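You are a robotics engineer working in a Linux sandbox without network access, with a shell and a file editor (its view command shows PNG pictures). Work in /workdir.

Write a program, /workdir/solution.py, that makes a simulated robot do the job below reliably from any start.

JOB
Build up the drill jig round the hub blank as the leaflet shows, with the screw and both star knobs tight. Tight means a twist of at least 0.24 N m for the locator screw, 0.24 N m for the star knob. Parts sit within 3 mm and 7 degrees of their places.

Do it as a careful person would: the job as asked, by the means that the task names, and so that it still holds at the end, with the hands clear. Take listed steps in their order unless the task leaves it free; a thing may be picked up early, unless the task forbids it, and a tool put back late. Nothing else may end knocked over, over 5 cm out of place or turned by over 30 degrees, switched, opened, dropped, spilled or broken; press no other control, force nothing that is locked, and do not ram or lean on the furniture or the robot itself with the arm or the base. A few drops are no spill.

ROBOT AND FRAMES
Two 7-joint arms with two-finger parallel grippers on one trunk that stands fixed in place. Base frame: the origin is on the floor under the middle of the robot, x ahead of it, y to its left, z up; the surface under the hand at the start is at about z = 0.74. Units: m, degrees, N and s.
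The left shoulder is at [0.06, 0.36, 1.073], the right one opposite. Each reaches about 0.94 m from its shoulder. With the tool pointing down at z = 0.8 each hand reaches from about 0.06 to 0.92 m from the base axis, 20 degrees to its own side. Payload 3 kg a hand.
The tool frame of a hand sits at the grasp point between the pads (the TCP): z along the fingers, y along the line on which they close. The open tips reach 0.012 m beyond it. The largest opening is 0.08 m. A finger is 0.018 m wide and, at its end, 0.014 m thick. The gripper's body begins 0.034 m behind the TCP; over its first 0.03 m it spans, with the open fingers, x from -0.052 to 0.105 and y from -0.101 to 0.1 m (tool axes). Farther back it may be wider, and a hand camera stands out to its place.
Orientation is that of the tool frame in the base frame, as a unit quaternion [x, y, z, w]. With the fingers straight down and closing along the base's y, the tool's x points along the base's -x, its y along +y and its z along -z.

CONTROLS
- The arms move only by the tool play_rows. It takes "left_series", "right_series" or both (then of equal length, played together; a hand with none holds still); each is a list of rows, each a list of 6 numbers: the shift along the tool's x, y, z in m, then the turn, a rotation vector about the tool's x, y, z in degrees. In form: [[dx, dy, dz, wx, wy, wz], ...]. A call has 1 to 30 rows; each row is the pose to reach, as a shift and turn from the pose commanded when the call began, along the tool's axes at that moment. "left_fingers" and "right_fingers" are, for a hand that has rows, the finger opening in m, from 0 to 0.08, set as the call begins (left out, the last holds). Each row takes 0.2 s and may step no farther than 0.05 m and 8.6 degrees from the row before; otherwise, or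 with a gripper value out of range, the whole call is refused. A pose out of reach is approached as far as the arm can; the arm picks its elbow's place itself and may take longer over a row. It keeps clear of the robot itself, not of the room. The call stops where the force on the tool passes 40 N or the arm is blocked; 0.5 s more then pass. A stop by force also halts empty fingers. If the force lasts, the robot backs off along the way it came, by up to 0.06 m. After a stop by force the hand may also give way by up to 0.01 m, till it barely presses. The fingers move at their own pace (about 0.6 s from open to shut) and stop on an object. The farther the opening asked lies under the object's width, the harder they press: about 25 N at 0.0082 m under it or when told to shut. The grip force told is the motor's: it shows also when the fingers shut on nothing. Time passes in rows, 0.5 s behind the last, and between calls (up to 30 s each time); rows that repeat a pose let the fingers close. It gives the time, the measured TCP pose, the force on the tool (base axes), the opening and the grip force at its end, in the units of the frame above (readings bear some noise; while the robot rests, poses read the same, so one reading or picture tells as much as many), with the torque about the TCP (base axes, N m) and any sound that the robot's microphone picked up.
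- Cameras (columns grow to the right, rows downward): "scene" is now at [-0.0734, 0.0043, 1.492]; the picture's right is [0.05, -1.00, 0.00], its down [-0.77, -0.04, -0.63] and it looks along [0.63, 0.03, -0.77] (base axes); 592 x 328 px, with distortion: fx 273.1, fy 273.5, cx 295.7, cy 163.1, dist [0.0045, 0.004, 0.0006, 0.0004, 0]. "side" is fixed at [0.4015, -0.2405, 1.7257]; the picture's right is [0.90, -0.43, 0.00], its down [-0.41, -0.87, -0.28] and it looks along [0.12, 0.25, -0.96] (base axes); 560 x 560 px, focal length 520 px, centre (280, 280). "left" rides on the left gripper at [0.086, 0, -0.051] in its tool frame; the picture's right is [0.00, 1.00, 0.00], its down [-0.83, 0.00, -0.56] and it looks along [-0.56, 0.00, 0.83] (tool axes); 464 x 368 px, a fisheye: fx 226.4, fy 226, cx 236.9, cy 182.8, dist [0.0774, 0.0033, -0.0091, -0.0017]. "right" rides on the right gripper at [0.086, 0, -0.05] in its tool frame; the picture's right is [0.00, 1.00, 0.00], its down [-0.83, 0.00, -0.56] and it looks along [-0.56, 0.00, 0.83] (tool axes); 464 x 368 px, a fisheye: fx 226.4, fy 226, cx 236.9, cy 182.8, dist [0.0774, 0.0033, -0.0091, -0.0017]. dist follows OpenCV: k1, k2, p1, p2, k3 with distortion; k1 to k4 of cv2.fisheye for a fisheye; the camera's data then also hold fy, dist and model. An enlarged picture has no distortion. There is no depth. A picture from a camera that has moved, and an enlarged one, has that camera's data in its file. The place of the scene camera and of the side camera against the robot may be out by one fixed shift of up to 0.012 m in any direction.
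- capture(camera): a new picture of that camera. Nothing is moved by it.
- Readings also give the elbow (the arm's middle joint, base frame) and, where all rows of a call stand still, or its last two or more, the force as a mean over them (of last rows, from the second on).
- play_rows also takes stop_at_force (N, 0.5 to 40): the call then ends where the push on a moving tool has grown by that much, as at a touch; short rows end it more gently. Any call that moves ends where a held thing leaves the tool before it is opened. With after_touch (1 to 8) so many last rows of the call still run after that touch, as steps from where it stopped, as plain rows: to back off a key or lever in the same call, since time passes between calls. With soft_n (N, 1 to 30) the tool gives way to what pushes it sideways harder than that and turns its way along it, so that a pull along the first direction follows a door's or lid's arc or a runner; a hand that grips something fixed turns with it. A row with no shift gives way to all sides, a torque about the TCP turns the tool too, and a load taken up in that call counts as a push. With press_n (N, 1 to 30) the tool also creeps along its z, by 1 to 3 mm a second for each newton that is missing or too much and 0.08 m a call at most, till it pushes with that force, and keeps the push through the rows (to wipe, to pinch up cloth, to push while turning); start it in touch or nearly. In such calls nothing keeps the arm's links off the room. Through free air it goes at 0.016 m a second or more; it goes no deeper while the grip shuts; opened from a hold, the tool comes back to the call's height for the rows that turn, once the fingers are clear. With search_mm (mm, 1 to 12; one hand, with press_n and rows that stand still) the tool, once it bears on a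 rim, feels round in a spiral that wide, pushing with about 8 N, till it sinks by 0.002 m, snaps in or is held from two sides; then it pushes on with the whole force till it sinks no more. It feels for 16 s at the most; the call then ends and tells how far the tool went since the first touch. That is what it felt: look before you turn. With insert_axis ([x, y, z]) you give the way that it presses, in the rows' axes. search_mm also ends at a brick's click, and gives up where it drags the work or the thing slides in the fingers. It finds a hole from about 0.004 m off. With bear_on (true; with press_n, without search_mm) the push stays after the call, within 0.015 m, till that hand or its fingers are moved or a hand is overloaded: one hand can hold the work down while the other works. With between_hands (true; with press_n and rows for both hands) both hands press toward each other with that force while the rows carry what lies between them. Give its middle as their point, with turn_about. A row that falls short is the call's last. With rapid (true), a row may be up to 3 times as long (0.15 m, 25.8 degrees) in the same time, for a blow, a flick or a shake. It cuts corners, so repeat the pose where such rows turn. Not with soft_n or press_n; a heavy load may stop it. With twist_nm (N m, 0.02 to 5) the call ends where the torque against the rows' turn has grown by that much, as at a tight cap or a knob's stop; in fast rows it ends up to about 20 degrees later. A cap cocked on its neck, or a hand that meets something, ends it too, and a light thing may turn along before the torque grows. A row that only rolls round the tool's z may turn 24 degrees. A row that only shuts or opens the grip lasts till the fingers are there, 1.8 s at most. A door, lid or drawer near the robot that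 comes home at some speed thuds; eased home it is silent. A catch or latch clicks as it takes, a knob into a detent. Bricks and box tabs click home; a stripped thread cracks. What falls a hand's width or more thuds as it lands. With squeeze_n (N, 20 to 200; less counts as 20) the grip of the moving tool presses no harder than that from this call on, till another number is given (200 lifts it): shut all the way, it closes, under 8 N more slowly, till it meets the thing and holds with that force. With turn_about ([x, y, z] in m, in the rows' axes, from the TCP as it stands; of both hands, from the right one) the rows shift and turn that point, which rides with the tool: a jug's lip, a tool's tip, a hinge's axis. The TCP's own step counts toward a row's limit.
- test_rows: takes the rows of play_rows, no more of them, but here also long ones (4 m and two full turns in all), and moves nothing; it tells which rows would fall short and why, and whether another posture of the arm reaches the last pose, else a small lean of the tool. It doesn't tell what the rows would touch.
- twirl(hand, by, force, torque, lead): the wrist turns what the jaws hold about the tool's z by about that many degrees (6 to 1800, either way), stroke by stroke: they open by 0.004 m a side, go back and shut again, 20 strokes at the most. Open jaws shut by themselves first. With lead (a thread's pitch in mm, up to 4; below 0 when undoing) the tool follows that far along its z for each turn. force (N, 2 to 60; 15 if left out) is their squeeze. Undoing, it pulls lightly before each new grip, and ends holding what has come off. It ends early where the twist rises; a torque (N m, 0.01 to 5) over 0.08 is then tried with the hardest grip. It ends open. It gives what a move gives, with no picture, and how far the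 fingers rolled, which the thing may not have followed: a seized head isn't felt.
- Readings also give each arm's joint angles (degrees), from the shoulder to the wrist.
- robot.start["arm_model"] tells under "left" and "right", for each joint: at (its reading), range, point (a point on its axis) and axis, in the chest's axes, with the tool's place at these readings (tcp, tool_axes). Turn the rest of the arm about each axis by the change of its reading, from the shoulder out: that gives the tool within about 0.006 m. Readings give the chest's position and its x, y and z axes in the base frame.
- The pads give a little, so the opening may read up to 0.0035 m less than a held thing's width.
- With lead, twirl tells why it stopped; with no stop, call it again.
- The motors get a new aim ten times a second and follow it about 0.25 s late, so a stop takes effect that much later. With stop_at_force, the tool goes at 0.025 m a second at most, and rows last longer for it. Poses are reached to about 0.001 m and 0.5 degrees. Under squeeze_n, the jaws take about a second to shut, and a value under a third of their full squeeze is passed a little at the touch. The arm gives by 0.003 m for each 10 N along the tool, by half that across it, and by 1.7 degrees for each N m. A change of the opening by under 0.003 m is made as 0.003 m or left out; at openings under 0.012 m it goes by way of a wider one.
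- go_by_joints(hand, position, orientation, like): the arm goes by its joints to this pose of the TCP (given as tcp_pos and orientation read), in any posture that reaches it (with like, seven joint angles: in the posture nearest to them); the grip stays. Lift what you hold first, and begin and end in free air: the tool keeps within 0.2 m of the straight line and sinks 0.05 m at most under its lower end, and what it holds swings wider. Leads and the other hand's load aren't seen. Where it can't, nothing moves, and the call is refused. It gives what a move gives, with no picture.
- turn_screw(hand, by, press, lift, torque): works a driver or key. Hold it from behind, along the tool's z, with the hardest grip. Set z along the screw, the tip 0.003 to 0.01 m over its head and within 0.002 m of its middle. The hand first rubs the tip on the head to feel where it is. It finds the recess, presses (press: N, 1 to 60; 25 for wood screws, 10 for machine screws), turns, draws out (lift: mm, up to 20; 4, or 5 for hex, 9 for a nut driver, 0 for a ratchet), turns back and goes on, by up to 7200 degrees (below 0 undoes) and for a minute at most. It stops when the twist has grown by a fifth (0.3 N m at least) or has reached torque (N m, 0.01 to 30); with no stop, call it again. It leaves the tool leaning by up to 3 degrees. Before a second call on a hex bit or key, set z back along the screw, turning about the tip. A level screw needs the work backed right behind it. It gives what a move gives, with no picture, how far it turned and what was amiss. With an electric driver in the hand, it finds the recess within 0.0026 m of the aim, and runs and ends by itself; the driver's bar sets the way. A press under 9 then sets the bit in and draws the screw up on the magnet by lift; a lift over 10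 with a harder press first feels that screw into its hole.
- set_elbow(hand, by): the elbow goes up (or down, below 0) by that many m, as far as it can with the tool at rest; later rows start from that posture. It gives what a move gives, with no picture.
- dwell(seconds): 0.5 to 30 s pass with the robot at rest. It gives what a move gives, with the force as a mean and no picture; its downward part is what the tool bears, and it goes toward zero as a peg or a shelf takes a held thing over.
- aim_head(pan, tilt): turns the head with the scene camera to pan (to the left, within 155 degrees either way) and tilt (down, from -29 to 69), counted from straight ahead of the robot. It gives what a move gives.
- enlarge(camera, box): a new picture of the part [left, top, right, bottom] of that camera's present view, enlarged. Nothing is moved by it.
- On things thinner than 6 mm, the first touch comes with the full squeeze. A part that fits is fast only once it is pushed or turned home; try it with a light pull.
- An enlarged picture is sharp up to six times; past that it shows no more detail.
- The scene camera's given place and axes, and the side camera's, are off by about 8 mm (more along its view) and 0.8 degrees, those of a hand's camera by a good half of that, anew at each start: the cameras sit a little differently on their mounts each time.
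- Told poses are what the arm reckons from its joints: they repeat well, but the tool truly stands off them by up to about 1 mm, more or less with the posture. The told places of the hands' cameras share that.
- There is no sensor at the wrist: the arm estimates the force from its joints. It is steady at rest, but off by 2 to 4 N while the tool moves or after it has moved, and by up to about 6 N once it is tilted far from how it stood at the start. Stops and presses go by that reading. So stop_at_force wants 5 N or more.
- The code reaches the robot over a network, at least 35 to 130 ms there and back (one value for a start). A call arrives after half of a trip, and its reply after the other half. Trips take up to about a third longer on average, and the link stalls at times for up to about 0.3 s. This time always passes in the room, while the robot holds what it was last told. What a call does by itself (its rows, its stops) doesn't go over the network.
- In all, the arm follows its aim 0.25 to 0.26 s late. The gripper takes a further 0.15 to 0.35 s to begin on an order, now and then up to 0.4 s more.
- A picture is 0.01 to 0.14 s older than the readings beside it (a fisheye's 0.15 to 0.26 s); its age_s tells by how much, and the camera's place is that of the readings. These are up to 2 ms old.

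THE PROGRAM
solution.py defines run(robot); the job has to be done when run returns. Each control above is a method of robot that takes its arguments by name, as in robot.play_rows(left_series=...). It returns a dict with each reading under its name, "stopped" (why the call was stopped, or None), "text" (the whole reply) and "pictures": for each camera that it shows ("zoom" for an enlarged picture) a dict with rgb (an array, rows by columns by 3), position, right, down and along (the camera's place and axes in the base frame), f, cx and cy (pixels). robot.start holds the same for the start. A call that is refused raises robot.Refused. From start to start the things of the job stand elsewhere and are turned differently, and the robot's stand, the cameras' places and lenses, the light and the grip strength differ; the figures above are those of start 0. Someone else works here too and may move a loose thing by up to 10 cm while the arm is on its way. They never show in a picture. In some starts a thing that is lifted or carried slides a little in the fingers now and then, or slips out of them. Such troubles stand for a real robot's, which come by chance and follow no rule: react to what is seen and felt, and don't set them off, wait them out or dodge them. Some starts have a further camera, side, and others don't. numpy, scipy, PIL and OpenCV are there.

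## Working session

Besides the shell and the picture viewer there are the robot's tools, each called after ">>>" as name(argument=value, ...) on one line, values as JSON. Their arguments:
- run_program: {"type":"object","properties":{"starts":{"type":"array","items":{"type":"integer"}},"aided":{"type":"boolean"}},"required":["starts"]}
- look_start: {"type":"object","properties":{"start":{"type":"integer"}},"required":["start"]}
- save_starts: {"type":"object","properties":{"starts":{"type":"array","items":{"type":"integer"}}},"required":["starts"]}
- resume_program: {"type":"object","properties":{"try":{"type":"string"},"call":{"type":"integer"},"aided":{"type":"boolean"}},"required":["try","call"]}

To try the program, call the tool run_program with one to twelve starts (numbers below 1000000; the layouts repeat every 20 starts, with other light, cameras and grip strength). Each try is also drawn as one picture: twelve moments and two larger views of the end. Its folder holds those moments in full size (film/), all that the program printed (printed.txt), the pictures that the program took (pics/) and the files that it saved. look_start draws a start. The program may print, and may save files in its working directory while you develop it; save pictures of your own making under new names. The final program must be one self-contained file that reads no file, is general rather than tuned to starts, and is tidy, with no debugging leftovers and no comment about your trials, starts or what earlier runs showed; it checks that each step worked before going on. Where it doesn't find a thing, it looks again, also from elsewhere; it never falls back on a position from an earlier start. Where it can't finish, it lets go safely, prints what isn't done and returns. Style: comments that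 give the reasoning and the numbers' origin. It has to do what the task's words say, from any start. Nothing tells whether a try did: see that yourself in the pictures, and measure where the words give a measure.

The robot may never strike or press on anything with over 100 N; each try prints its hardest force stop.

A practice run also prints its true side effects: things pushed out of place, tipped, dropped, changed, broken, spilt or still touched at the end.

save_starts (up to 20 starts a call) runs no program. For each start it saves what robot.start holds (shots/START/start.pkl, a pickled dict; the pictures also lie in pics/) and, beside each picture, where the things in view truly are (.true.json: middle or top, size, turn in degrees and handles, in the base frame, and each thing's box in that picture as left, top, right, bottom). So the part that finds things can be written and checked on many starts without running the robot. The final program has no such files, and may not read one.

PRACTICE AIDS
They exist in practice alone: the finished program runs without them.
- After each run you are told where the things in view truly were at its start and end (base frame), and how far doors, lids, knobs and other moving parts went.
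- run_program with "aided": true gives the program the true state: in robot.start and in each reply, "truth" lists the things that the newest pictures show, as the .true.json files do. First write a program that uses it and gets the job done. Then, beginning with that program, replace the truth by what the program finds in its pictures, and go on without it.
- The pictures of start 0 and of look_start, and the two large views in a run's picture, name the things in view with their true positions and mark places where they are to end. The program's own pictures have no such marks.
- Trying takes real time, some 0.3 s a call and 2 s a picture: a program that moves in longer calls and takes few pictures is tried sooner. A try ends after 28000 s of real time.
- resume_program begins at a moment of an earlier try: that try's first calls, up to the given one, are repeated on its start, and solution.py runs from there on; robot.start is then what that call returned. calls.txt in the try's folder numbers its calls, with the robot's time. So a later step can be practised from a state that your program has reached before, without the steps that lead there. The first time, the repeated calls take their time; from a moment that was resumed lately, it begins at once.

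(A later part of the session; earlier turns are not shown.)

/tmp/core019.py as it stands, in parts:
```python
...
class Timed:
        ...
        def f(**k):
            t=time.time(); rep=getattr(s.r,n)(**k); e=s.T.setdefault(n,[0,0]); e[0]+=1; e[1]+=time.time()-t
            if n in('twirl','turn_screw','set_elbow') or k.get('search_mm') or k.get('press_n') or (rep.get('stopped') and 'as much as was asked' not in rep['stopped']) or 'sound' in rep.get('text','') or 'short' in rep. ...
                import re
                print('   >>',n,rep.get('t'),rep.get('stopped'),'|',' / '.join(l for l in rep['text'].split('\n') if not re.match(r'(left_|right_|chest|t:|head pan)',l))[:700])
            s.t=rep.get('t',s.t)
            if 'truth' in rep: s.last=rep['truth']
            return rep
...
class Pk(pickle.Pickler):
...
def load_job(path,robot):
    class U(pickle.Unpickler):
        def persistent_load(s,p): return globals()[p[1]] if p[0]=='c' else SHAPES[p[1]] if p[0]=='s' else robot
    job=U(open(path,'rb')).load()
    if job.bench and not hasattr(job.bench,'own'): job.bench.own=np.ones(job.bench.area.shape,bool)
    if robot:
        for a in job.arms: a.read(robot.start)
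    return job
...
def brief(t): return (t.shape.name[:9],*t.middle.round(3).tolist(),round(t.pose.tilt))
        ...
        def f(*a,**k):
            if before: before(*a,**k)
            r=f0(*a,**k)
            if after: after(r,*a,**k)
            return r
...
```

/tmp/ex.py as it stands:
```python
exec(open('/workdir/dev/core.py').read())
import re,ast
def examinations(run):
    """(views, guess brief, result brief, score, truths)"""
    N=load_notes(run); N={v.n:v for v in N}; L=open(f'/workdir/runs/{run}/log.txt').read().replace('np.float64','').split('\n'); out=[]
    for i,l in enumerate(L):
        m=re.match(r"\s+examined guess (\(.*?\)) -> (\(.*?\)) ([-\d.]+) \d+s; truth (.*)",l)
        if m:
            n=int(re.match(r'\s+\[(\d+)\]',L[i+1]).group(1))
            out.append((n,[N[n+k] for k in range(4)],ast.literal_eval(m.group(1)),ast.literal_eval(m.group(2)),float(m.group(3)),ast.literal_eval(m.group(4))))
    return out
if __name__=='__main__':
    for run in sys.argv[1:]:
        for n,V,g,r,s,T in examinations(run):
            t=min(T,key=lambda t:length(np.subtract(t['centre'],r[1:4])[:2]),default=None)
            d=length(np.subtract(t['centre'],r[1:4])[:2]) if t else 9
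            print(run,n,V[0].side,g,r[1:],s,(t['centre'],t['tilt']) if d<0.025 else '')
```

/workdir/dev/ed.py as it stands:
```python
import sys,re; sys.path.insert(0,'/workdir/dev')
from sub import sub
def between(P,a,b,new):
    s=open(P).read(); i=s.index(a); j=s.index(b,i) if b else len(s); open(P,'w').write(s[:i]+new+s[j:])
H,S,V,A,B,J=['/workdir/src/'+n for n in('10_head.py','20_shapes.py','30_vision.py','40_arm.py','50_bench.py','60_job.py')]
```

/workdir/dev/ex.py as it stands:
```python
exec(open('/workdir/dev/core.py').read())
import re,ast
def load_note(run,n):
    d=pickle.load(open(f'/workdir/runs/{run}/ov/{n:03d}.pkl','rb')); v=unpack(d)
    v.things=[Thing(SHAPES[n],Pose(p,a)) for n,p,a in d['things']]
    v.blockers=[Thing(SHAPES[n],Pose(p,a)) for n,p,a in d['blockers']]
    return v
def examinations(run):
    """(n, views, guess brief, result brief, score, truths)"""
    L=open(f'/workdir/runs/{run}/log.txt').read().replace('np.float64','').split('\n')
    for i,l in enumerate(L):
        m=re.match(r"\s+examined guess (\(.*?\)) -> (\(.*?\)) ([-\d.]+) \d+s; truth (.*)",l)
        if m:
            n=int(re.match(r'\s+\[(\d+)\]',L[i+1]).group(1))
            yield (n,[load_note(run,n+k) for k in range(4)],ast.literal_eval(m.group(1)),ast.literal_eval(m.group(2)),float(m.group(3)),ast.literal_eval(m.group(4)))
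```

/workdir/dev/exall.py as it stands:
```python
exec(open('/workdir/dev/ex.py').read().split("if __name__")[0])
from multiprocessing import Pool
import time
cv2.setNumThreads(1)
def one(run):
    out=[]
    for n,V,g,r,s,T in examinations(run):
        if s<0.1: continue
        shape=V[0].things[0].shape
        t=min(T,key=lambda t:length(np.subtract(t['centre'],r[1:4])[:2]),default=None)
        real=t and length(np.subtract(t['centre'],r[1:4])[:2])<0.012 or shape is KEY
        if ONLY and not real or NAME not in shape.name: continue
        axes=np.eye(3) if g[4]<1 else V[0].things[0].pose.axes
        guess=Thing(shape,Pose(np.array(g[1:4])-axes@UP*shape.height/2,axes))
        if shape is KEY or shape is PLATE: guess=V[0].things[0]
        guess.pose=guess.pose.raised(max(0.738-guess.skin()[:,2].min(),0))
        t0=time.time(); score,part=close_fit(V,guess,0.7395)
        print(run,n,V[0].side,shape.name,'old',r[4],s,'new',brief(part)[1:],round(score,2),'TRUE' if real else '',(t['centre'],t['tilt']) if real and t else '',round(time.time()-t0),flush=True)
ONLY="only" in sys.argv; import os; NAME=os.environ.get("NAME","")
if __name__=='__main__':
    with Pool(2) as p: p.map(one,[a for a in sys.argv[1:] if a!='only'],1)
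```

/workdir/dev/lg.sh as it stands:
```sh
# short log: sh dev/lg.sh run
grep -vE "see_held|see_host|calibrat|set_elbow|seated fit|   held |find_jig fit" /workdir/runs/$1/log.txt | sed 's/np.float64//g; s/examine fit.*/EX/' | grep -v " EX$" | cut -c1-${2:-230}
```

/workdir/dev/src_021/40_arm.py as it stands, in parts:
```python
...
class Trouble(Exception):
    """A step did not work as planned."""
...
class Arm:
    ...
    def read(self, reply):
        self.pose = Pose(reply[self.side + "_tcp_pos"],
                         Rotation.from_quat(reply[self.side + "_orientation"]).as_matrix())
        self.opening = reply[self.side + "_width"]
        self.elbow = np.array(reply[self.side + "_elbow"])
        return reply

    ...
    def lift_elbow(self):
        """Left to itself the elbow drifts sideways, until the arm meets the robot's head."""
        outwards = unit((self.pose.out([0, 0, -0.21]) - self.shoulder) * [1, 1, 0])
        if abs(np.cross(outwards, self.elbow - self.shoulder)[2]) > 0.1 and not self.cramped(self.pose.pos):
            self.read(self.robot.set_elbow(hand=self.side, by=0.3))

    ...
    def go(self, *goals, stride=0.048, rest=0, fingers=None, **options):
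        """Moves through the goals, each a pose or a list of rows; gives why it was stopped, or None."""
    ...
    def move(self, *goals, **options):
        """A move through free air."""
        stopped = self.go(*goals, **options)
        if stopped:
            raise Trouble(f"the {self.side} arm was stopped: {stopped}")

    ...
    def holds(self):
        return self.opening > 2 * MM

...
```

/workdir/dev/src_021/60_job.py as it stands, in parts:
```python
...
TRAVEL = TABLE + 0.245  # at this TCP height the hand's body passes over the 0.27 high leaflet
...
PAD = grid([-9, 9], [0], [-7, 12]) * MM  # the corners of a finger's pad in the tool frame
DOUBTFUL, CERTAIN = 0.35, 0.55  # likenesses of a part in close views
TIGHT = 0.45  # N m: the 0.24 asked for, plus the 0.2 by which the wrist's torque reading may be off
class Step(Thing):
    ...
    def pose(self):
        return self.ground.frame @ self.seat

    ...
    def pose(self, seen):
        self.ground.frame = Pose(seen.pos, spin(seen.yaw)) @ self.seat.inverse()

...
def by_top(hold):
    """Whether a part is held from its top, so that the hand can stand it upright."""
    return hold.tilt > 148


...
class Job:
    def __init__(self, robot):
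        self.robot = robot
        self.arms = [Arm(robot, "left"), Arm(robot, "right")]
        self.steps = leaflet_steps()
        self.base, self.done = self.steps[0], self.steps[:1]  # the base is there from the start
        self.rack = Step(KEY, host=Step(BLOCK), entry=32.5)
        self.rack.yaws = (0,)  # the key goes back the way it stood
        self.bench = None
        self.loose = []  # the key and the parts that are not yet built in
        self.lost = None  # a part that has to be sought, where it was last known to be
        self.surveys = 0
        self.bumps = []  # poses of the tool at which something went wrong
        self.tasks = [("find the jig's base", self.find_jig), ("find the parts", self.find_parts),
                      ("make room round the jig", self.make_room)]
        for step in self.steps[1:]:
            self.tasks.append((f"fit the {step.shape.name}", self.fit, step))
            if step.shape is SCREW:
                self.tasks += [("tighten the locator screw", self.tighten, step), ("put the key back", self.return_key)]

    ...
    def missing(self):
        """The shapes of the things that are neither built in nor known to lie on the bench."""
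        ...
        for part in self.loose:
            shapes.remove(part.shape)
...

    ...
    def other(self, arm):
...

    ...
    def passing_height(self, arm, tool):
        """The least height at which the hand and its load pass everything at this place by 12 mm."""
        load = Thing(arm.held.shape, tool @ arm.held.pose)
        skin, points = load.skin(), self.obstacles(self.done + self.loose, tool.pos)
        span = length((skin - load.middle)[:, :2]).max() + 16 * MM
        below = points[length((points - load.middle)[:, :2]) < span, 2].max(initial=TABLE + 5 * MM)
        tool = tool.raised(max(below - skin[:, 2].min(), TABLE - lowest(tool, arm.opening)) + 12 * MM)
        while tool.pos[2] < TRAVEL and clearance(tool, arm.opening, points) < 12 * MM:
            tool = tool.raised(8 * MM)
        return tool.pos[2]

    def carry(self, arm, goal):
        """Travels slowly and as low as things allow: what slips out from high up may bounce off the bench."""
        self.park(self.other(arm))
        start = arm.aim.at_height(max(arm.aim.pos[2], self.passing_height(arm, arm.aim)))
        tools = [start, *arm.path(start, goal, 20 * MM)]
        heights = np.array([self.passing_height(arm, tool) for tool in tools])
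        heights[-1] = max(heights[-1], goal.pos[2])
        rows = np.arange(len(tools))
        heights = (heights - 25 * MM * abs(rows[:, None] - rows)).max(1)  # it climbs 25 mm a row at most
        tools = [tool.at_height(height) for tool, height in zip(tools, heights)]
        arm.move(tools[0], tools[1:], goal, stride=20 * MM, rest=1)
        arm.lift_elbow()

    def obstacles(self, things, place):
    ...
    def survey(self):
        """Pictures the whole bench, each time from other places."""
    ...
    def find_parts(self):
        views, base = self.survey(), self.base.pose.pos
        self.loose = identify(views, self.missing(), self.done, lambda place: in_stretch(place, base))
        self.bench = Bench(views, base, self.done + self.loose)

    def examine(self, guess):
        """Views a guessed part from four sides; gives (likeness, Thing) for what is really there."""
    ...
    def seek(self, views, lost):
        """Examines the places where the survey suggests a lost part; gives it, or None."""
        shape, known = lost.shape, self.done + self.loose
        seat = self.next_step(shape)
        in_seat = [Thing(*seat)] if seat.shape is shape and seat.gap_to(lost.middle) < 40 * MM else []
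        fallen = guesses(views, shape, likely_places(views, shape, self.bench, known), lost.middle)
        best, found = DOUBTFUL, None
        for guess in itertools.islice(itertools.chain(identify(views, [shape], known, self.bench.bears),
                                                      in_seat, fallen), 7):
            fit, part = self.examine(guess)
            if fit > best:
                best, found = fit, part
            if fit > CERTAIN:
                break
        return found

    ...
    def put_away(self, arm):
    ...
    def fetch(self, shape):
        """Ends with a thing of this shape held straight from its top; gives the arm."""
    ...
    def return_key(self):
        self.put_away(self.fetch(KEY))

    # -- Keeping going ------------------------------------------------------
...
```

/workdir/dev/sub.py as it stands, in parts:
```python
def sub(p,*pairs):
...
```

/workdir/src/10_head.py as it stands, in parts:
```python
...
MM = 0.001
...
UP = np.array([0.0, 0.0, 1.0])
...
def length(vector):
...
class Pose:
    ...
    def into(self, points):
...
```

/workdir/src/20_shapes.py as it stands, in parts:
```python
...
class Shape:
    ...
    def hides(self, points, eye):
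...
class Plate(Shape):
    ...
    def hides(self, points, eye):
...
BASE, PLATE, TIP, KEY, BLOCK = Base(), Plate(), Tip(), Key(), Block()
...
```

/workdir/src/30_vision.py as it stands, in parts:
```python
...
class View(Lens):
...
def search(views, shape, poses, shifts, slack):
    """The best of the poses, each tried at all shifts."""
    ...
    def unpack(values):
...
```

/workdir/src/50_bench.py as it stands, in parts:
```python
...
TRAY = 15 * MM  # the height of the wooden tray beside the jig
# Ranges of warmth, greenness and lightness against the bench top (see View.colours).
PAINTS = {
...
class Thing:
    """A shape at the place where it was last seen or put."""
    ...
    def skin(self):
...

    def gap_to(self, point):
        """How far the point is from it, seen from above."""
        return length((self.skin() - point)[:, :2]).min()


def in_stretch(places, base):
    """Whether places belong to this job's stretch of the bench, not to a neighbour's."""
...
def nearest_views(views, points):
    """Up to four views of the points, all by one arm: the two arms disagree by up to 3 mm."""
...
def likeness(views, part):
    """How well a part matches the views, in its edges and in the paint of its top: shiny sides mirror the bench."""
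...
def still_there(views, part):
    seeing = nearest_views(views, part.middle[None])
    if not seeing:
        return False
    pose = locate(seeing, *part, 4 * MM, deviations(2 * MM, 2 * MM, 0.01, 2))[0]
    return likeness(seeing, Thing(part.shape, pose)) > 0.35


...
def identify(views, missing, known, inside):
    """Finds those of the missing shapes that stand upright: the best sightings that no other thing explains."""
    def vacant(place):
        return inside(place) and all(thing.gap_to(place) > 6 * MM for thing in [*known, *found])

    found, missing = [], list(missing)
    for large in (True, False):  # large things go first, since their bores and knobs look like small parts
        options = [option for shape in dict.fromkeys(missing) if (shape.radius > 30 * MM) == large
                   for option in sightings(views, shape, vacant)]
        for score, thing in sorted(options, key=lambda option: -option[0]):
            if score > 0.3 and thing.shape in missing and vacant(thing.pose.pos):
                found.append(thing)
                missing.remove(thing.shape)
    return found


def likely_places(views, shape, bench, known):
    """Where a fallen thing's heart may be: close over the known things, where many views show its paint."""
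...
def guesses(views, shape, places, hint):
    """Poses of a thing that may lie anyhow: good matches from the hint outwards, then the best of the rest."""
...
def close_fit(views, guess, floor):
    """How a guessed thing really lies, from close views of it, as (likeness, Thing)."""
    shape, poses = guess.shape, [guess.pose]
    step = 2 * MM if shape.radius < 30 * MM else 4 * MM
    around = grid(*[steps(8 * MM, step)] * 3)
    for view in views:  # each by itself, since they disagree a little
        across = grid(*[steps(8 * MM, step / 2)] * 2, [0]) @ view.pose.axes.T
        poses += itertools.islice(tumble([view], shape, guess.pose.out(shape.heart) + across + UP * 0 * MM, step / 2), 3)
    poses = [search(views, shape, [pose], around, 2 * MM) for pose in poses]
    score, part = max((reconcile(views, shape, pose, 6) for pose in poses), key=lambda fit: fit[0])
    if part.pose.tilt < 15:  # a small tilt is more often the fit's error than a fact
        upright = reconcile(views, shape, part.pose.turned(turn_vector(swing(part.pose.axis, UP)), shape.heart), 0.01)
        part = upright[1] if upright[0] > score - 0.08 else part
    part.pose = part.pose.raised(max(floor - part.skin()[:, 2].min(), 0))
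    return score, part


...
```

```bash
cd /workdir && sed -i 's/ + across + UP \* 0 \* MM, step/ + across, step/' src/50_bench.py && (OMP_NUM_THREADS=1 python3 dev/exall.py 021_start611 021_start602 021_start607 > /tmp/exall.txt 2>&1 &); sh dev/lg.sh 021_start607 170 | grep -v "examined guess" | grep -vE "seized|close_in fit 0.[5-9]|seated True|twirl" | head -150
```

```text
{'hex key': [0.3, None], 'centre locator': [0.62, None], 'locator screw': [0.78, None], 'rest button': [0.12, None, None, None], 'hub blank': [None], 'spacer sleeve': [No
== find_jig call 0 t 0 [ 13.  -1.   6. 126.   0.  55.  19.] [ 10. -15.   9. 148.   3.  47.  16.]
== find_parts call 29 t 53.9 [ 14.  16.  24. 117.  -8.  49.  12.] [-22. -41.  -4. 159.  -3.  62. -23.]
   surveyed 14 lost None real 115
   identified 12 of 16 [('bush plat', 0.322, 0.243, 0.757, 0), ('hub blank', 0.558, 0.182, 0.752, 0), ('rest butt', 0.352, 0.031, 0.749, 0), ('star knob', 0.391, -0.271, 
== make_room call 55 t 84.0 [-10. -42. -15. 158. -11.  63. -16.] [ 10. -40.  -1. 169.  -1.  51.  10.]
   take right ('star knob', 0.649, -0.073, 0.751, 0) hand [  0.  -0.   0. -20.] tool [ 0.  0. 23.] holdtilt 180 width 31.0 handicap 0.0
   [14] close_in fit 0.49 [([0.6485, -0.0721, 0.7395], (-20.1))]
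   [15] close_in fit 0.47 [([0.6485, -0.0724, 0.7396], (-20.2))]
   set down star knob
   set down at ('star knob', 0.485, -0.281, 0.749, 0)
== fit centre locator call 69 t 135.7 [-10. -42. -15. 158. -11.  63. -16.] [-18.  16.  24. 149. -20.  18. -36.]
Setback: no centre locator has been seen.
   surveyed 20 lost ('centre lo', 0.535, 0.009, 0.752, 0) real 276
   identified 0 of 1 []
   identified 2 of 3 [('small dri', 0.473, -0.253, 0.751, 0), ('spacer sl', 0.293, 0.088, 0.757, 0)]
   take left ('centre lo', 0.633, 0.064, 0.752, 0) hand [  0.   0.   0. -29.] tool [ 0.  0. 24.] holdtilt 180 width 24.0 handicap 0.0
   INJECTED drop of centre locator at [0.5376 0.0111 0.7941] row 4 of 8
   truth [{'name': 'centre locator', 'centre': [0.545, 0.012, 0.773], 'size': [0.024, 0.024, 0.027], 'yaw': 32.0, 'tilt': 0, 'foot_top_z': [0.76, 0.787]}]
Setback: injected drop of the centre locator.
   surveyed 51 lost ('centre lo', 0.538, 0.011, 0.844, 0) real 809
   identified 0 of 1 []
   identified 0 of 1 []
   take right ('centre lo', 0.546, 0.012, 0.772, 0) hand [  0.  -0.   0. 110.] tool [ 0.  0. 24.] holdtilt 180 width 24.0 handicap 0.0
   down [0.3131 0.172  0.3007] [0.9 1.3 2.8]
== fit locator screw call 245 t 482.6 [-35. -41.   8. 159.   6.  62. -31.] [ 33.  30.   4. 116.  -4.  34. -19.]
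   take left ('locator s', 0.565, 0.266, 0.76, 0) hand [ -0.  -0.   0. -60.] tool [ 0.   0.  49.5] holdtilt 180 width 13.0 handicap 0.0
   INJECTED drop of locator screw at [0.5346 0.0119 0.845 ] row 12 of 16
   truth [{'name': 'locator screw', 'centre': [0.536, 0.037, 0.781], 'size': [0.018, 0.018, 0.043], 'yaw': 25.0, 'tilt': 0, 'foot_top_z': [0.76, 0.803]}]
Setback: injected drop of the locator screw.
   surveyed 76 lost ('locator s', 0.534, 0.012, 0.877, 0) real 1035
   identified 0 of 1 []
   identified 0 of 1 []
   take left ('locator s', 0.537, 0.037, 0.781, 0) hand [  0.   0.   0. -77.] tool [ 0.   0.  49.5] holdtilt 180 width 13.0 handicap 0.0
   down [-0.8451 -0.1365  0.1696] [0.1 2.2 2. ]
   turned to [-1.4451  0.8635  2.9696]
== tighten locator screw call 329 t 720.8 [ 16.  28.  20. 118. -17.  36. -29.] [ -4. -43. -21. 158. -16.  64. -12.]
Setback: no hex key has been seen.
   surveyed 98 lost ('hex key', 0.536, 0.01, 0.795, 0) real 1416
   identified 0 of 1 []
   identified 0 of 0 []
   take left ('hex key', 0.319, -0.199, 0.797, 8) hand [  -1.   -8.    0. -102.] tool [  0.    0.  100.5] holdtilt 180 width 16.0 handicap 0.0
   [103] close_in fit 0.49 [([0.3252, -0.1998, 0.7391], (78.2))]
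   [104] close_in fit 0.48 [([0.3242, -0.2014, 0.7391], (78.0))]
   INJECTED drop of hex key at [ 0.4156 -0.1025  0.8878] row 5 of 18
   truth []
Setback: injected drop of the hex key.
   surveyed 105 lost ('hex key', 0.419, -0.103, 0.904, 3) real 1581
   gone ('large dri', 0.442, -0.054, 0.75, 0)
   identified 0 of 1 []
   identified 1 of 1 [('large dri', 0.441, -0.041, 0.749, 0)]
   take right ('hex key', 0.423, -0.123, 0.758, 91) hand [-15.  -8.   0.  29.] tool [ 0.  3. 32.] holdtilt 89 width 6.0 handicap 3.7
   hand over hex key
   take left ('hex key', 0.45, 0.019, 1.0, 45) hand [-45.  -0.   0.   0.] tool [  0.    0.  100.5] holdtilt 180 width 16.0 handicap 0.0
   [112] close_in fit 0.49 [([0.4568, -0.0161, 0.959], (-179.9))]
   handed over [array([ 30., -11.,  -0., 144.,  65.,  42., -17.]), array([ -81.,   19.,  117.,  145.,   52.,   26., -101.])]
   >> turn_screw 988.5 the grip bears no more twist | turned: 67.0 / stopped: the grip bears no more twist
   >> play_rows 990.1 stopped in row 5 (left hand): the torque grew by the amount asked; the commanded pose is now the measured one | left joints allow a turn about the t
== return_key call 450 t 992.9 [  29.   21.    7.  119.    2.   40. -117.] [-163.   52.  141.  157.  -32.   70.    1.]
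   [130] find_again fit 0.90 [([0.3121, -0.1975, 0.7384], (78.2))]
Setback: the key's block is not where it was.
   down [ 0.2742 -0.0637 -1.157 ] [-1.3  1.2  3.8]
== fit rest button call 467 t 1018.3 [ 60.  24.   6. 115.  -2.  39. -36.] [-163.   52.  141.  157.  -32.   70.    1.]
   take right ('rest butt', 0.352, 0.031, 0.749, 0) hand [ -0.  -0.   0. 100.] tool [ 0.  0. 23.] holdtilt 180 width 18.0 handicap 0.0
   INJECTED drop of rest button at [0.4095 0.0264 0.7806] row 1 of 15
   truth [{'name': 'rest button', 'centre': [0.642, 0.149, 0.749], 'size': [0.018, 0.018, 0.019], 'yaw': 81.0, 'tilt': 0, 'foot_top_z': [0.74, 0.759]}, {'name': 'rest but
Setback: injected drop of the rest button.
   surveyed 144 lost ('rest butt', 0.409, 0.026, 0.827, 0) real 1956
   identified 0 of 1 []
   identified 0 of 0 []
   take left ('rest butt', 0.642, 0.149, 0.748, 0) hand [ -0.  -0.   0. -60.] tool [ 0.  0. 23.] holdtilt 180 width 18.0 handicap 0.0
   down [0.5132 0.4597 0.3775] [0.4 1.2 2.6]
== fit rest button call 544 t 1129.8 [ 46.  34. -12. 111.  10.  36.  28.] [-160.   53.  139.  157.  -34.   72.    4.]
   take left ('rest butt', 0.634, -0.014, 0.749, 0) hand [ -0.  -0.   0. -20.] tool [ 0.  0. 23.] holdtilt 180 width 18.0 handicap 0.0
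   down [-0.0608 -0.2156  0.6819] [-0.5  0.3  0.3]
== fit rest button call 564 t 1157.3 [ 34.  26.   0. 125.   0.  29. -35.] [-160.   53.  139.  157.  -34.   72.    4.]
   take right ('rest butt', 0.342, 0.032, 0.749, 178) hand [ -0.   1.   0. 109.] tool [-0.  0. -6.] holdtilt 2 width 7.4 handicap 1.2
   hand over rest button
   >> play_rows 1181.2 stopped in row 9 (right hand): the held thing left the tool; the commanded pose is now the measured one | right joints allow a turn about the tool'
Setback: the right arm was stopped: stopped in row 9 (right hand): the held thing left the tool; the commanded pose is now the measured one.
   surveyed 179 lost ('rest butt', 0.392, 0.028, 0.789, 138) real 2170
   identified 0 of 1 []
   identified 0 of 0 []
   take left ('rest butt', 0.392, 0.013, 0.748, 22) hand [-17. -14.   0. -89.] tool [ 0.  0. 23.] holdtilt 180 width 18.0 handicap 0.0
   [207] close_in fit 0.18 [([0.3951, 0.0203, 0.7404], (2.4))]
Setback: the rest button is not where it was.
   surveyed 208 lost ('rest butt', 0.392, 0.013, 0.748, 22) real 2459
   gone ('small dri', 0.304, -0.055, 0.748, 0)
   identified 0 of 1 []
   identified 0 of 1 []
   take right ('rest butt', 0.392, 0.012, 0.748, 26) hand [-23.  11.   0.  55.] tool [ 0.  0. 23.] holdtilt 180 width 18.0 handicap 0.0
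   [232] close_in fit 0.20 [([0.3889, 0.0065, 0.7394], (4.3))]
Setback: the rest button is not where it was.
   surveyed 233 lost ('rest butt', 0.392, 0.012, 0.748, 26) real 2722
   identified 1 of 1 [('rest butt', 0.391, 0.014, 0.745, 0)]
   identified 1 of 1 [('small dri', 0.304, -0.056, 0.748, 0)]
   take right ('rest butt', 0.395, 0.012, 0.748, 91) hand [  0.   0.   0. 162.] tool [ 5.9 -1.3 -2.1] holdtilt 89 width 7.6 handicap 2.5
   hand over rest button
   take left ('rest butt', 0.45, 0.012, 0.988, 45) hand [-45.  -0.   0. -77.] tool [ 0.  0. 23.] holdtilt 180 width 18.0 handicap 0.0
   handed over [array([  50.,   -4.,  -16.,  142.,   77.,   39., -107.]), array([ -80.,   20.,  116.,  145.,   50.,   25., -100.])]
   down [ 0.346  -0.3019  0.2822] [0.2 1.4 0.8]
== fit hub blank call 884 t 1784.6 [  74.   36.  -34.  116.   32.   38. -101.] [-163.   52.  141.  157.  -32.   70.    2.]
   take left ('hub blank', 0.558, 0.182, 0.752, 0) hand [ -0.  -0.   0. -60.] tool [ 0.  0. 25.] holdtilt 180 width 40.0 handicap 0.0
   down [ 0.7404 -0.0146  0.9231] [-2.3  0.6  0.4]
== fit spacer sleeve call 905 t 1813.0 [ 58.  29. -21. 118.  18.  36. -56.] [-163.   52.  141.  157.  -32.   70.    2.]
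   take right ('spacer sl', 0.293, 0.088, 0.757, 0) hand [ -0.   0.   0. 110.] tool [ 0.  0. 39.] holdtilt 180 width 22.0 handicap 0.0
   [292] close_in fit 0.43 [([0.2916, 0.0901, 0.7365], (-0.0))]
   [293] close_in fit 0.30 [([0.2915, 0.0913, 0.7365], (-0.0))]
   down [0.2422 0.0694 1.5448] [-0.4  0.8  3. ]
== fit spacer sleeve call 930 t 1856.0 [ -9. -42. -16. 159. -12.  62. -16.] [-101.  -43.  140.  103.   37.   48.  -69.]
   take left ('spacer sl', 0.397, -0.176, 0.761, 0) hand [  -0.   -0.    0. -170.] tool [ 0.  0. 39.] holdtilt 180 width 22.0 handicap 0.0
   INJECTED drop of spacer sleeve at [ 0.5319 -0.0636  0.8764] row 9 of 13
   truth [{'name': 'spacer sleeve', 'centre': [0.517, -0.079, 0.781], 'size': [0.022, 0.022, 0.042], 'yaw': -129.0, 'tilt': 0, 'foot_top_z': [0.76, 0.802]}, {'name': 'spa
Setback: injected drop of the spacer sleeve.
   surveyed 309 lost ('spacer sl', 0.532, -0.064, 0.917, 0) real 3238
   gone ('hex key', 0.313, -0.197, 0.796, 0)
   identified 0 of 1 []
   identified 0 of 1 []
   take right ('spacer sl', 0.517, -0.08, 0.781, 0) hand [-0.  0.  0. 69.] tool [ 0.  0. 39.] holdtilt 180 width 22.0 handicap 0.0
   down [ 0.325  -0.135   0.6514] [-0.1  0.2  2.5]
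== fit bush plate call 1019 t 2003.0 [ -7. -43. -18. 159. -14.  64. -14.] [-106.  -31.  139.  123.   34.   38.  -71.]
   take right ('bush plat', 0.322, 0.243, 0.757, 0) hand [ -0.   0.   0. 148.] tool [ 0.  0. 30.] holdtilt 180 width 20.0 handicap 0.0
   INJECTED drop of bush plate at [0.5063 0.0418 0.8661] row 14 of 21
   truth [{'name': 'bush plate', 'centre': [0.455, 0.061, 0.778], 'size': [0.174, 0.104, 0.037], 'yaw': 85.0, 'tilt': 24, 'foot_top_z': [0.728, 0.829]}]
Setback: injected drop of the bush plate.
   surveyed 334 lost ('bush plat', 0.506, 0.041, 0.915, 0) real 3461
   identified 0 of 1 []
   identified 0 of 1 []
   take left ('bush plat', 0.456, 0.06, 0.778, 25) hand [-11. -22.   0.  -3.] tool [ 0.  0. 30.] holdtilt 180 width 20.0 handicap 0.0
   search from [0.5357 0.0109 0.8399]
   >> play_rows 2181.1 stopped in row 2 (left hand): it sank and bears again, or is held from two sides; the commanded pose is now the measured one | left joints allow a 
   down [-0.4679  0.516   0.1198] [-0.4  0.1 -0.2]
== fit star knob call 1104 t 2183.7 [-104.  -30.  139.  117.   29.   43.   17.] [-161.   53.  139.  157.  -33.   72.    3.]
   take right ('star knob', 0.391, -0.271, 0.752, 0) hand [-0.  0.  0. 46.] tool [ 0.  0. 23.] holdtilt 180 width 31.0 handicap 0.0
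   down [ 0.0663 -0.9529 -0.0003] [ 0.7 -0.3  2.1]
   turned to [-0.7337  0.5471  0.1997]
== fit star knob call 1134 t 2386.0 [-163.   52.  141.  157.  -32.   70.    2.] [ -89.  -48.  124.  102.   47.   57. -101.]
   take right ('star knob', 0.485, -0.281, 0.749, 0) hand [  0.   0.   0. 120.] tool [ 0.  0. 23.] holdtilt 180 width 31.0 handicap 0.0
   [370] close_in fit 0.43 [([0.4845, -0.2785, 0.7381], (59.9))]
   [371] close_in fit 0.31 [([0.4846, -0.2775, 0.7381], (60.8))]
   down [-0.0357 -0.5456 -0.3566] [-0.8 -0.2  0.1]
   turned to [-0.0357  0.1544  1.2434]
== fit large drill bush call 1161 t 2580.0 [-163.   52.  141.  157.  -32.   70.    2.] [-84. -42. 114. 122.  52.  51. -49.]
   take right ('large dri', 0.578, -0.289, 0.75, 0) hand [ 0.  0.  0. 50.] tool [ 0.   0.  25.5] holdtilt 180 width 22.0 handicap 0.0
   search from [0.5094 0.0349 0.8284]
   >> play_rows 2615.8 stopped in row 2 (right hand): it sank and bears again, or is held from two sides; the commanded pose is now the measured one | right joints allow 
   down [ 0.4806 -0.265   1.5179] [-0.5  1.2  1.9]
== fit large drill bush call 1185 t 2618.4 [-163.   52.  141.  157.  -32.   70.    2.] [-100.  -31.  140.  116.   30.   43.  -90.]
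   take right ('large dri', 0.441, -0.041, 0.749, 0) hand [ 5. -9.  0. 30.] tool [ 0.   0.  26.9] holdtilt 170 width 22.0 handicap 1.0
   [400] close_in fit 0.47 [([0.4402, -0.0407, 0.739], (-0.0))]
```

```bash
cd /workdir && cat > /tmp/e.py <<'EOF'
exec(open('/workdir/dev/ed.py').read())
sub(J,('''        views, base = self.survey(), self.base.pose.pos
        self.loose = identify(views, self.missing(), self.done, lambda place: in_stretch(place, base))
        self.bench''','''        base = self.base.pose.pos
        for _ in range(3):
            views = self.survey()
            self.loose += identify(views, self.missing(), self.done + self.loose, lambda place: in_stretch(place, base))
            if not self.missing():
                break
        self.bench'''),
('''            fit, part = self.examine(guess)
            if fit > best:
                best, found = fit, part
            if fit > CERTAIN:
''','''            fit, part = self.examine(guess)
            is_new = all(length(part.middle - twin.middle) > shape.radius for twin in known if twin.shape is shape)
            if is_new and fit > best:
                best, found = fit, part
            if best > CERTAIN:
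'''),
('''        return tool.pos[2]

    def carry''','''        return min(tool.pos[2] + self.headroom, max(tool.pos[2], TRAVEL))

    def carry'''),
('''        arm.move(tools[0], tools[1:], goal, stride=20 * MM, rest=1)
        arm.lift_elbow()
''','''        stopped = arm.go(tools[0], tools[1:], goal, stride=20 * MM, rest=1)
        if stopped:
            self.headroom += 40 * MM * arm.holds()  # unless the load is gone, it has met something unmapped
            raise Trouble(f"the {arm.side} arm was stopped: {stopped}")
        arm.lift_elbow()
'''),
('''        self.surveys = 0
''','''        self.surveys = 0
        self.headroom = 0  # how much higher than the map asks things are carried
'''),
('''        self.put_away(self.fetch(KEY))
''','''        holding = [arm for arm in self.arms if arm.held and by_top(arm.held.pose)]
        self.put_away(holding[0] if holding else self.fetch(KEY))
'''))
sub(B,("Thing(part.shape, pose)) > 0.35","Thing(part.shape, pose)) > SIGHTED"),("if score > 0.3 and thing.shape","if score > SIGHTED and thing.shape"),
("# Ranges of warmth,","SIGHTED = 0.3  # the least likeness of a part in the wide views of a survey\n# Ranges of warmth,"))
EOF
python3 /tmp/e.py; sed -n '/def carry/,/def obstacles/p' src/60_job.py; sleep 420; sort -s -k1,1 /tmp/exall.txt | sed 's/np.float64//g; s/021_start//' | grep -v "button.*TRUE"
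```

```text
    def carry(self, arm, goal):
        """Travels slowly and as low as things allow: what slips out from high up may bounce off the bench."""
        self.park(self.other(arm))
        start = arm.aim.at_height(max(arm.aim.pos[2], self.passing_height(arm, arm.aim)))
        tools = [start, *arm.path(start, goal, 20 * MM)]
        heights = np.array([self.passing_height(arm, tool) for tool in tools])
        heights[-1] = max(heights[-1], goal.pos[2])
        rows = np.arange(len(tools))
        heights = (heights - 25 * MM * abs(rows[:, None] - rows)).max(1)  # it climbs 25 mm a row at most
        tools = [tool.at_height(height) for tool, height in zip(tools, heights)]
        stopped = arm.go(tools[0], tools[1:], goal, stride=20 * MM, rest=1)
        if stopped:
            self.headroom += 40 * MM * arm.holds()  # unless the load is gone, it has met something unmapped
            raise Trouble(f"the {arm.side} arm was stopped: {stopped}")
        arm.lift_elbow()

    def obstacles(self, things, place):
602 16 right centre locator old 29 0.12 new (0.686, -0.044, 0.764, 155) 0.18   9
602 20 left centre locator old 19 0.21 new (0.414, 0.074, 0.768, 0) 0.44   9
602 24 left centre locator old 155 0.73 new (0.756, 0.128, 0.756, 145) 0.44   8
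602 30 right centre locator old 5 0.37 new (0.778, -0.115, 0.753, 0) 0.65 TRUE ([0.778, -0.115, 0.753], 0) 10
602 38 right centre locator old 0 0.33 new (0.778, -0.115, 0.753, 0) 0.64 TRUE ([0.778, -0.115, 0.753], 0) 9
602 42 left centre locator old 10 0.24 new (0.413, 0.074, 0.769, 0) 0.45   10
602 46 left centre locator old 20 0.17 new (0.417, 0.003, 0.769, 0) 0.28   9
602 50 right centre locator old 0 0.3 new (0.778, -0.115, 0.753, 0) 0.63 TRUE ([0.778, -0.115, 0.753], 0) 9
602 54 left centre locator old 89 0.21 new (0.749, 0.127, 0.754, 175) 0.43   9
602 86 right hex key old 10 0.55 new (0.471, -0.223, 0.796, 0) 0.56 TRUE  31
602 93 right hex key old 179 0.6 new (0.598, -0.01, 0.796, 179) 0.76 TRUE  30
607 20 left centre locator old 151 0.26 new (0.538, 0.012, 0.763, 153) 0.32   9
607 24 left centre locator old 0 0.44 new (0.633, 0.064, 0.753, 0) 0.64 TRUE ([0.632, 0.065, 0.753], 0) 8
607 28 left centre locator old 0 0.48 new (0.633, 0.064, 0.753, 0) 0.64 TRUE ([0.632, 0.065, 0.753], 0) 9
607 32 right centre locator old 106 0.25 new (0.702, -0.044, 0.755, 115) 0.29   8
607 36 right centre locator old 109 0.15 new (0.705, -0.295, 0.776, 108) 0.17   8
607 40 right centre locator old 106 0.19 new (0.701, -0.481, 0.758, 105) 0.16   8
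607 51 left centre locator old 0 0.3 new (0.545, 0.012, 0.773, 0) 0.4 TRUE ([0.545, 0.012, 0.773], 0) 9
607 55 left centre locator old 0 0.66 new (0.546, 0.011, 0.771, 0) 0.73 TRUE ([0.545, 0.012, 0.773], 0) 9
607 76 left locator screw old 5 0.24 new (0.538, 0.008, 0.766, 166) 0.18   7
607 80 left locator screw old 0 0.62 new (0.536, 0.037, 0.781, 0) 0.55 TRUE ([0.536, 0.037, 0.781], 0) 8
607 98 right hex key old 8 0.57 new (0.313, -0.196, 0.796, 0) 0.57 TRUE  31
607 105 right hex key old 91 0.67 new (0.424, -0.122, 0.758, 91) 0.68 TRUE  29
607 309 right spacer sleeve old 44 0.29 new (0.529, -0.07, 0.784, 45) 0.3   7
607 313 right spacer sleeve old 0 0.73 new (0.516, -0.08, 0.782, 0) 0.74 TRUE ([0.517, -0.079, 0.781], 0) 7
611 20 left centre locator old 150 0.17 new (0.636, 0.014, 0.765, 154) 0.21   8
611 24 left centre locator old 137 0.26 new (0.814, 0.06, 0.762, 72) 0.32   9
611 28 right centre locator old 32 0.13 new (0.614, -0.28, 0.768, 0) 0.39   9
611 32 right centre locator old 114 0.21 new (0.803, -0.036, 0.77, 149) 0.2   9
611 36 right centre locator old 105 0.22 new (0.796, -0.469, 0.758, 78) 0.16   9
611 40 left centre locator old 0 0.36 new (0.486, 0.013, 0.754, 0) 0.67 TRUE ([0.486, 0.013, 0.753], 0) 9
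611 44 left centre locator old 12 0.34 new (0.668, 0.189, 0.758, 141) 0.26   8
611 55 left centre locator old 0 0.49 new (0.565, 0.013, 0.755, 179) 0.78 TRUE ([0.566, 0.013, 0.754], 180) 8
611 59 left centre locator old 20 0.77 new (0.668, 0.188, 0.757, 140) 0.25   8
611 64 left centre locator old 0 0.4 new (0.566, 0.014, 0.754, 179) 0.69 TRUE ([0.566, 0.013, 0.754], 180) 9
611 68 left centre locator old 180 0.4 new (0.565, 0.014, 0.755, 180) 0.74 TRUE ([0.566, 0.013, 0.754], 180) 9
611 72 right centre locator old 113 0.27 new (0.653, -0.065, 0.756, 68) 0.31   8
611 76 right centre locator old 105 0.21 new (0.794, -0.473, 0.76, 116) 0.18   9
611 80 left centre locator old 111 0.27 new (0.813, 0.061, 0.764, 107) 0.32   9
611 84 left centre locator old 62 0.24 new (0.813, 0.059, 0.755, 117) 0.3   9
611 88 right centre locator old 95 0.3 new (0.457, -0.248, 0.781, 71) 0.33   8
611 94 left centre locator old 180 0.4 new (0.566, 0.012, 0.753, 180) 0.68 TRUE ([0.566, 0.013, 0.754], 180) 8
611 98 right centre locator old 106 0.2 new (0.796, -0.466, 0.758, 77) 0.16   8
611 102 left centre locator old 107 0.27 new (0.812, 0.061, 0.764, 108) 0.32   9
611 106 right centre locator old 106 0.21 new (0.796, -0.034, 0.768, 64) 0.21   8
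611 114 left centre locator old 95 0.62 new (0.665, 0.19, 0.755, 166) 0.47   8
611 119 left centre locator old 0 0.37 new (0.565, 0.013, 0.754, 180) 0.68 TRUE ([0.566, 0.013, 0.754], 180) 8
611 123 left centre locator old 180 0.39 new (0.565, 0.013, 0.755, 180) 0.74 TRUE ([0.566, 0.013, 0.754], 180) 8
611 127 left centre locator old 180 0.37 new (0.565, 0.014, 0.755, 180) 0.63 TRUE ([0.566, 0.013, 0.754], 180) 8
611 139 left centre locator old 133 0.26 new (0.812, 0.063, 0.767, 106) 0.31   8
611 143 right centre locator old 103 0.31 new (0.594, -0.066, 0.757, 69) 0.3   8
611 284 left hub blank old 25 0.17 new (0.639, 0.004, 0.771, 24) 0.15   8
611 288 left hub blank old 20 0.67 new (0.705, 0.101, 0.769, 20) 0.68 TRUE ([0.706, 0.101, 0.769], 20) 9
611 326 right spacer sleeve old 70 0.24 new (0.621, -0.057, 0.757, 70) 0.24   7
611 330 left spacer sleeve old 96 0.41 new (0.666, 0.044, 0.756, 97) 0.34   7
611 334 right spacer sleeve old 91 0.24 new (0.618, -0.068, 0.759, 90) 0.27   7
611 338 right spacer sleeve old 23 0.28 new (0.74, -0.045, 0.761, 0) 0.69 TRUE ([0.74, -0.045, 0.761], 0) 8
611 342 left spacer sleeve old 106 0.3 new (0.554, 0.221, 0.773, 107) 0.25   7
611 346 left spacer sleeve old 109 0.38 new (0.592, 0.077, 0.759, 109) 0.36   7
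611 350 right spacer sleeve old 110 0.36 new (0.458, -0.257, 0.779, 112) 0.38   7
611 355 left spacer sleeve old 100 0.59 new (0.656, -0.002, 0.773, 97) 0.57   6
611 360 right spacer sleeve old 103 0.3 new (0.598, -0.066, 0.763, 106) 0.3   7
611 364 left spacer sleeve old 105 0.31 new (0.559, 0.234, 0.764, 106) 0.32   7
611 368 right spacer sleeve old 60 0.18 new (0.617, -0.072, 0.784, 61) 0.19   7
611 372 right spacer sleeve old 111 0.37 new (0.457, -0.257, 0.78, 111) 0.39   7
611 376 right spacer sleeve old 112 0.36 new (0.457, -0.257, 0.779, 111) 0.36   8
611 380 left spacer sleeve old 103 0.33 new (0.558, 0.233, 0.763, 106) 0.31   7
611 384 left spacer sleeve old 114 0.35 new (0.591, 0.077, 0.761, 114) 0.36   7
611 389 right spacer sleeve old 90 0.23 new (0.623, -0.059, 0.752, 89) 0.27   7
611 397 right spacer sleeve old 115 0.68 new (0.656, -0.002, 0.773, 79) 0.57   6
611 402 right spacer sleeve old 35 0.64 new (0.654, -0.004, 0.774, 100) 0.51   6
611 407 left spacer sleeve old 92 0.41 new (0.666, 0.038, 0.756, 97) 0.35   7
611 411 right spacer sleeve old 111 0.33 new (0.591, -0.057, 0.758, 109) 0.4   7
611 415 right spacer sleeve old 86 0.17 new (0.626, -0.059, 0.767, 86) 0.19   7
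611 419 left spacer sleeve old 107 0.34 new (0.549, 0.224, 0.766, 111) 0.34   7
611 423 right spacer sleeve old 12 0.36 new (0.739, -0.045, 0.761, 0) 0.7 TRUE ([0.74, -0.045, 0.761], 0) 8
611 427 left spacer sleeve old 68 0.22 new (0.663, 0.042, 0.766, 68) 0.25   7
611 431 left spacer sleeve old 111 0.3 new (0.592, 0.077, 0.759, 113) 0.32   7
611 436 left spacer sleeve old 42 0.58 new (0.658, 0.015, 0.775, 76) 0.5   7
```

```bash
cd /workdir && cat > /tmp/e.py <<'EOF'
exec(open('/workdir/dev/ed.py').read())
sub(B,('''    def gap_to(self, point):
        """How far the point is from it''','''    def clashes(self, other):
        """Whether a fifth of it lies in or under the other, which is right only for a part upright in a bore."""
        if self.upright and self.shape is not other.shape:
            return False
        return other.shape.hides(other.pose.into(self.skin()), other.pose.into(self.middle + UP)).mean() > 0.2

    def gap_to(self, point):
        """How far the point is from it'''))
between(J,"        best, found = DOUBTFUL, None","        return found",'''        hints = itertools.chain(identify(views, [shape], known, self.bench.bears), in_seat, fallen)
        best, found = DOUBTFUL, None
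        for guess in itertools.islice((guess for guess in hints if not any(map(guess.clashes, known))), 7):
            fit, part = self.examine(guess)
            if fit > best and not any(map(part.clashes, known)):
                best, found = fit, part
            if best > CERTAIN:
                break
''')
sub(J,("DOUBTFUL, CERTAIN = 0.35, 0.55","DOUBTFUL, CERTAIN = 0.4, 0.52"))
EOF
python3 /tmp/e.py; cat > dev/gs.py <<'EOF'
# ranks of the true place among the guesses, on saved surveys
exec(open('/workdir/dev/ex.py').read())
from multiprocessing import Pool
import time
cv2.setNumThreads(1)
def one(f):
    run=f.split('/')[-2]; n=int(f[-7:-4]); job=load_job(f[:-3]+'job',None)
    if job.lost is None: return
    V=[unpack(d) for d in pickle.load(open(f,'rb'))]
    for v in V: v.blockers=job.done[1:]
    L=open(f'/workdir/runs/{run}/log.txt').read().replace('np.float64','')
    m=re.search(r"truth (\[.*\])",L[L.index(f'surveyed {n} '):]); T=ast.literal_eval(m.group(1)) if m else []
    t0=time.time(); shape=job.lost.shape
    gone=[brief(p) for p in job.loose if not still_there(V,p)]
    job.loose=[p for p in job.loose if still_there(V,p)]
    job.loose+=identify(V,[s for s in job.missing() if s is not shape],job.done+job.loose,job.bench.bears)
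    known=job.done+job.loose
    hints=itertools.chain(identify(V,[shape],known,job.bench.bears),guesses(V,shape,likely_places(V,shape,job.bench,known),job.lost.middle))
    out=[]
    for g in itertools.islice((g for g in hints if not any(map(g.clashes,known))),7):
        t=min(T,key=lambda t:length(t['centre']-g.middle),default=None); d=length(t['centre']-g.middle) if t else 9
        sc=likeness(nearest_views(V,g.pose.out(shape.heart)[None]),g)
        out.append(f"{'*' if d<0.012 else ''}{sc:.2f}"+(f"(d{d/MM:.0f} {g.pose.tilt:.0f}/{t['tilt']})" if d<0.03 else f"{brief(g)[1:]}" if not T else ''))
        if d<0.012: break
    print(run[4:],n,shape.name,out,f'{time.time()-t0:.0f}s','gone',gone,'missing',[s.name for s in job.missing()],flush=True)
if __name__=='__main__':
    F=[f for r in sys.argv[1:] for f in sorted(glob.glob(f'/workdir/runs/{r}/survey*.pkl'))]
    with Pool(2,maxtasksperchild=1) as p: p.map(one,F,1)
EOF
pgrep -f exall; OMP_NUM_THREADS=1 timeout 575 python3 dev/gs.py 021_start602 021_start607 021_start611 021_start614 2>&1 | sed 's/np.float64//g' | cut -c1-330
```

```text
start602 30 centre locator ['*0.61(d2 0/0)'] 4s gone [] missing ['centre locator']
start602 16 centre locator ['*0.56(d1 0/0)'] 5s gone [] missing ['centre locator']
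start602 86 hex key ['0.47(0.469, -0.223, 0.798, 0)', '0.68(0.483, -0.209, 0.811, 26)'] 11s gone [] missing ['hex key']
start602 165 rest button ['*0.65(d1 57/57)'] 5s gone [] missing ['rest button']
start602 93 hex key ['0.74(0.597, -0.011, 0.796, 180)'] 16s gone [('small dri', 0.589, -0.123, 0.751, 0)] missing ['hex key']
start602 179 rest button ['*0.52(d3 0/57)'] 3s gone [('rest butt', 0.48, -0.162, 0.75, 0)] missing ['rest button', 'rest button']
start602 228 rest button ['*0.46(d2 0/57)'] 4s gone [] missing ['rest button']
start602 257 rest button ['*0.45(d3 0/57)'] 3s gone [] missing ['rest button']
start602 298 rest button ['*0.71(d1 74/72)'] 5s gone [] missing ['rest button']
start602 336 rest button ['*0.39(d3 0/90)'] 4s gone [] missing ['rest button']
start602 362 rest button ['*0.35(d3 0/90)'] 3s gone [] missing ['rest button']
start607 20 centre locator ['*0.62(d2 0/0)'] 6s gone [] missing ['centre locator']
start607 51 centre locator ['*0.66(d2 3/0)'] 9s gone [] missing ['centre locator']
start607 76 locator screw ['*0.72(d1 1/0)'] 10s gone [] missing ['locator screw']
start607 98 hex key ['0.41(0.313, -0.197, 0.795, 0)', '0.46(0.311, -0.19, 0.8, 7)'] 19s gone [] missing ['hex key']
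start607 144 rest button ['*0.33(d2 0/180)'] 3s gone [] missing ['rest button']
start607 105 hex key ['0.66(0.425, -0.123, 0.75, 83)'] 20s gone [('large dri', 0.442, -0.054, 0.75, 0)] missing ['hex key']
start607 179 rest button ['*0.37(d6 0/90)'] 3s gone [] missing ['rest button']
start607 233 rest button ['*0.52(d5 0/90)'] 3s gone [] missing ['rest button']
start607 208 rest button ['*0.61(d2 87/90)'] 5s gone [('small dri', 0.304, -0.055, 0.748, 0)] missing ['rest button', 'small drill bush']
start607 309 spacer sleeve ['*0.50(d9 23/0)'] 9s gone [] missing ['spacer sleeve']
start611 20 centre locator ['*0.61(d0 0/0)'] 5s gone [] missing ['centre locator']
start611 51 centre locator ['*0.68(d1 0/180)'] 6s gone [] missing ['centre locator']
start611 64 centre locator ['*0.66(d1 0/180)'] 5s gone [] missing ['centre locator']
start611 94 centre locator ['*0.58(d5 23/180)'] 8s gone [] missing ['centre locator']
start611 119 centre locator ['*0.71(d1 0/180)'] 6s gone [] missing ['centre locator']
start607 334 bush plate ['*0.92(d2 24/24)'] 44s gone [] missing ['bush plate']
start611 239 rest button ['*0.58(d4 0/180)'] 6s gone [] missing ['rest button']
start611 260 rest button ['*0.70(d11 14/180)'] 7s gone [] missing ['rest button']
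start611 218 rest button ['0.33', '0.30', '0.29', '0.28'] 21s gone [] missing ['rest button']
start611 326 spacer sleeve ['*0.71(d0 0/0)'] 6s gone [] missing ['spacer sleeve']
start611 284 hub blank ['*0.70(d1 20/20)'] 10s gone [] missing ['hub blank']
start611 355 spacer sleeve ['*0.63(d1 0/0)'] 5s gone [] missing ['spacer sleeve']
start611 360 spacer sleeve ['*0.71(d1 0/0)'] 5s gone [] missing ['spacer sleeve']
start611 389 spacer sleeve ['*0.71(d0 0/0)'] 5s gone [] missing ['spacer sleeve']
start611 402 spacer sleeve ['*0.64(d1 0/0)'] 5s gone [] missing ['spacer sleeve']
start611 407 spacer sleeve ['*0.70(d0 0/0)'] 6s gone [] missing ['spacer sleeve']
start611 436 spacer sleeve ['*0.66(d1 0/0)'] 5s gone [] missing ['spacer sleeve']
```

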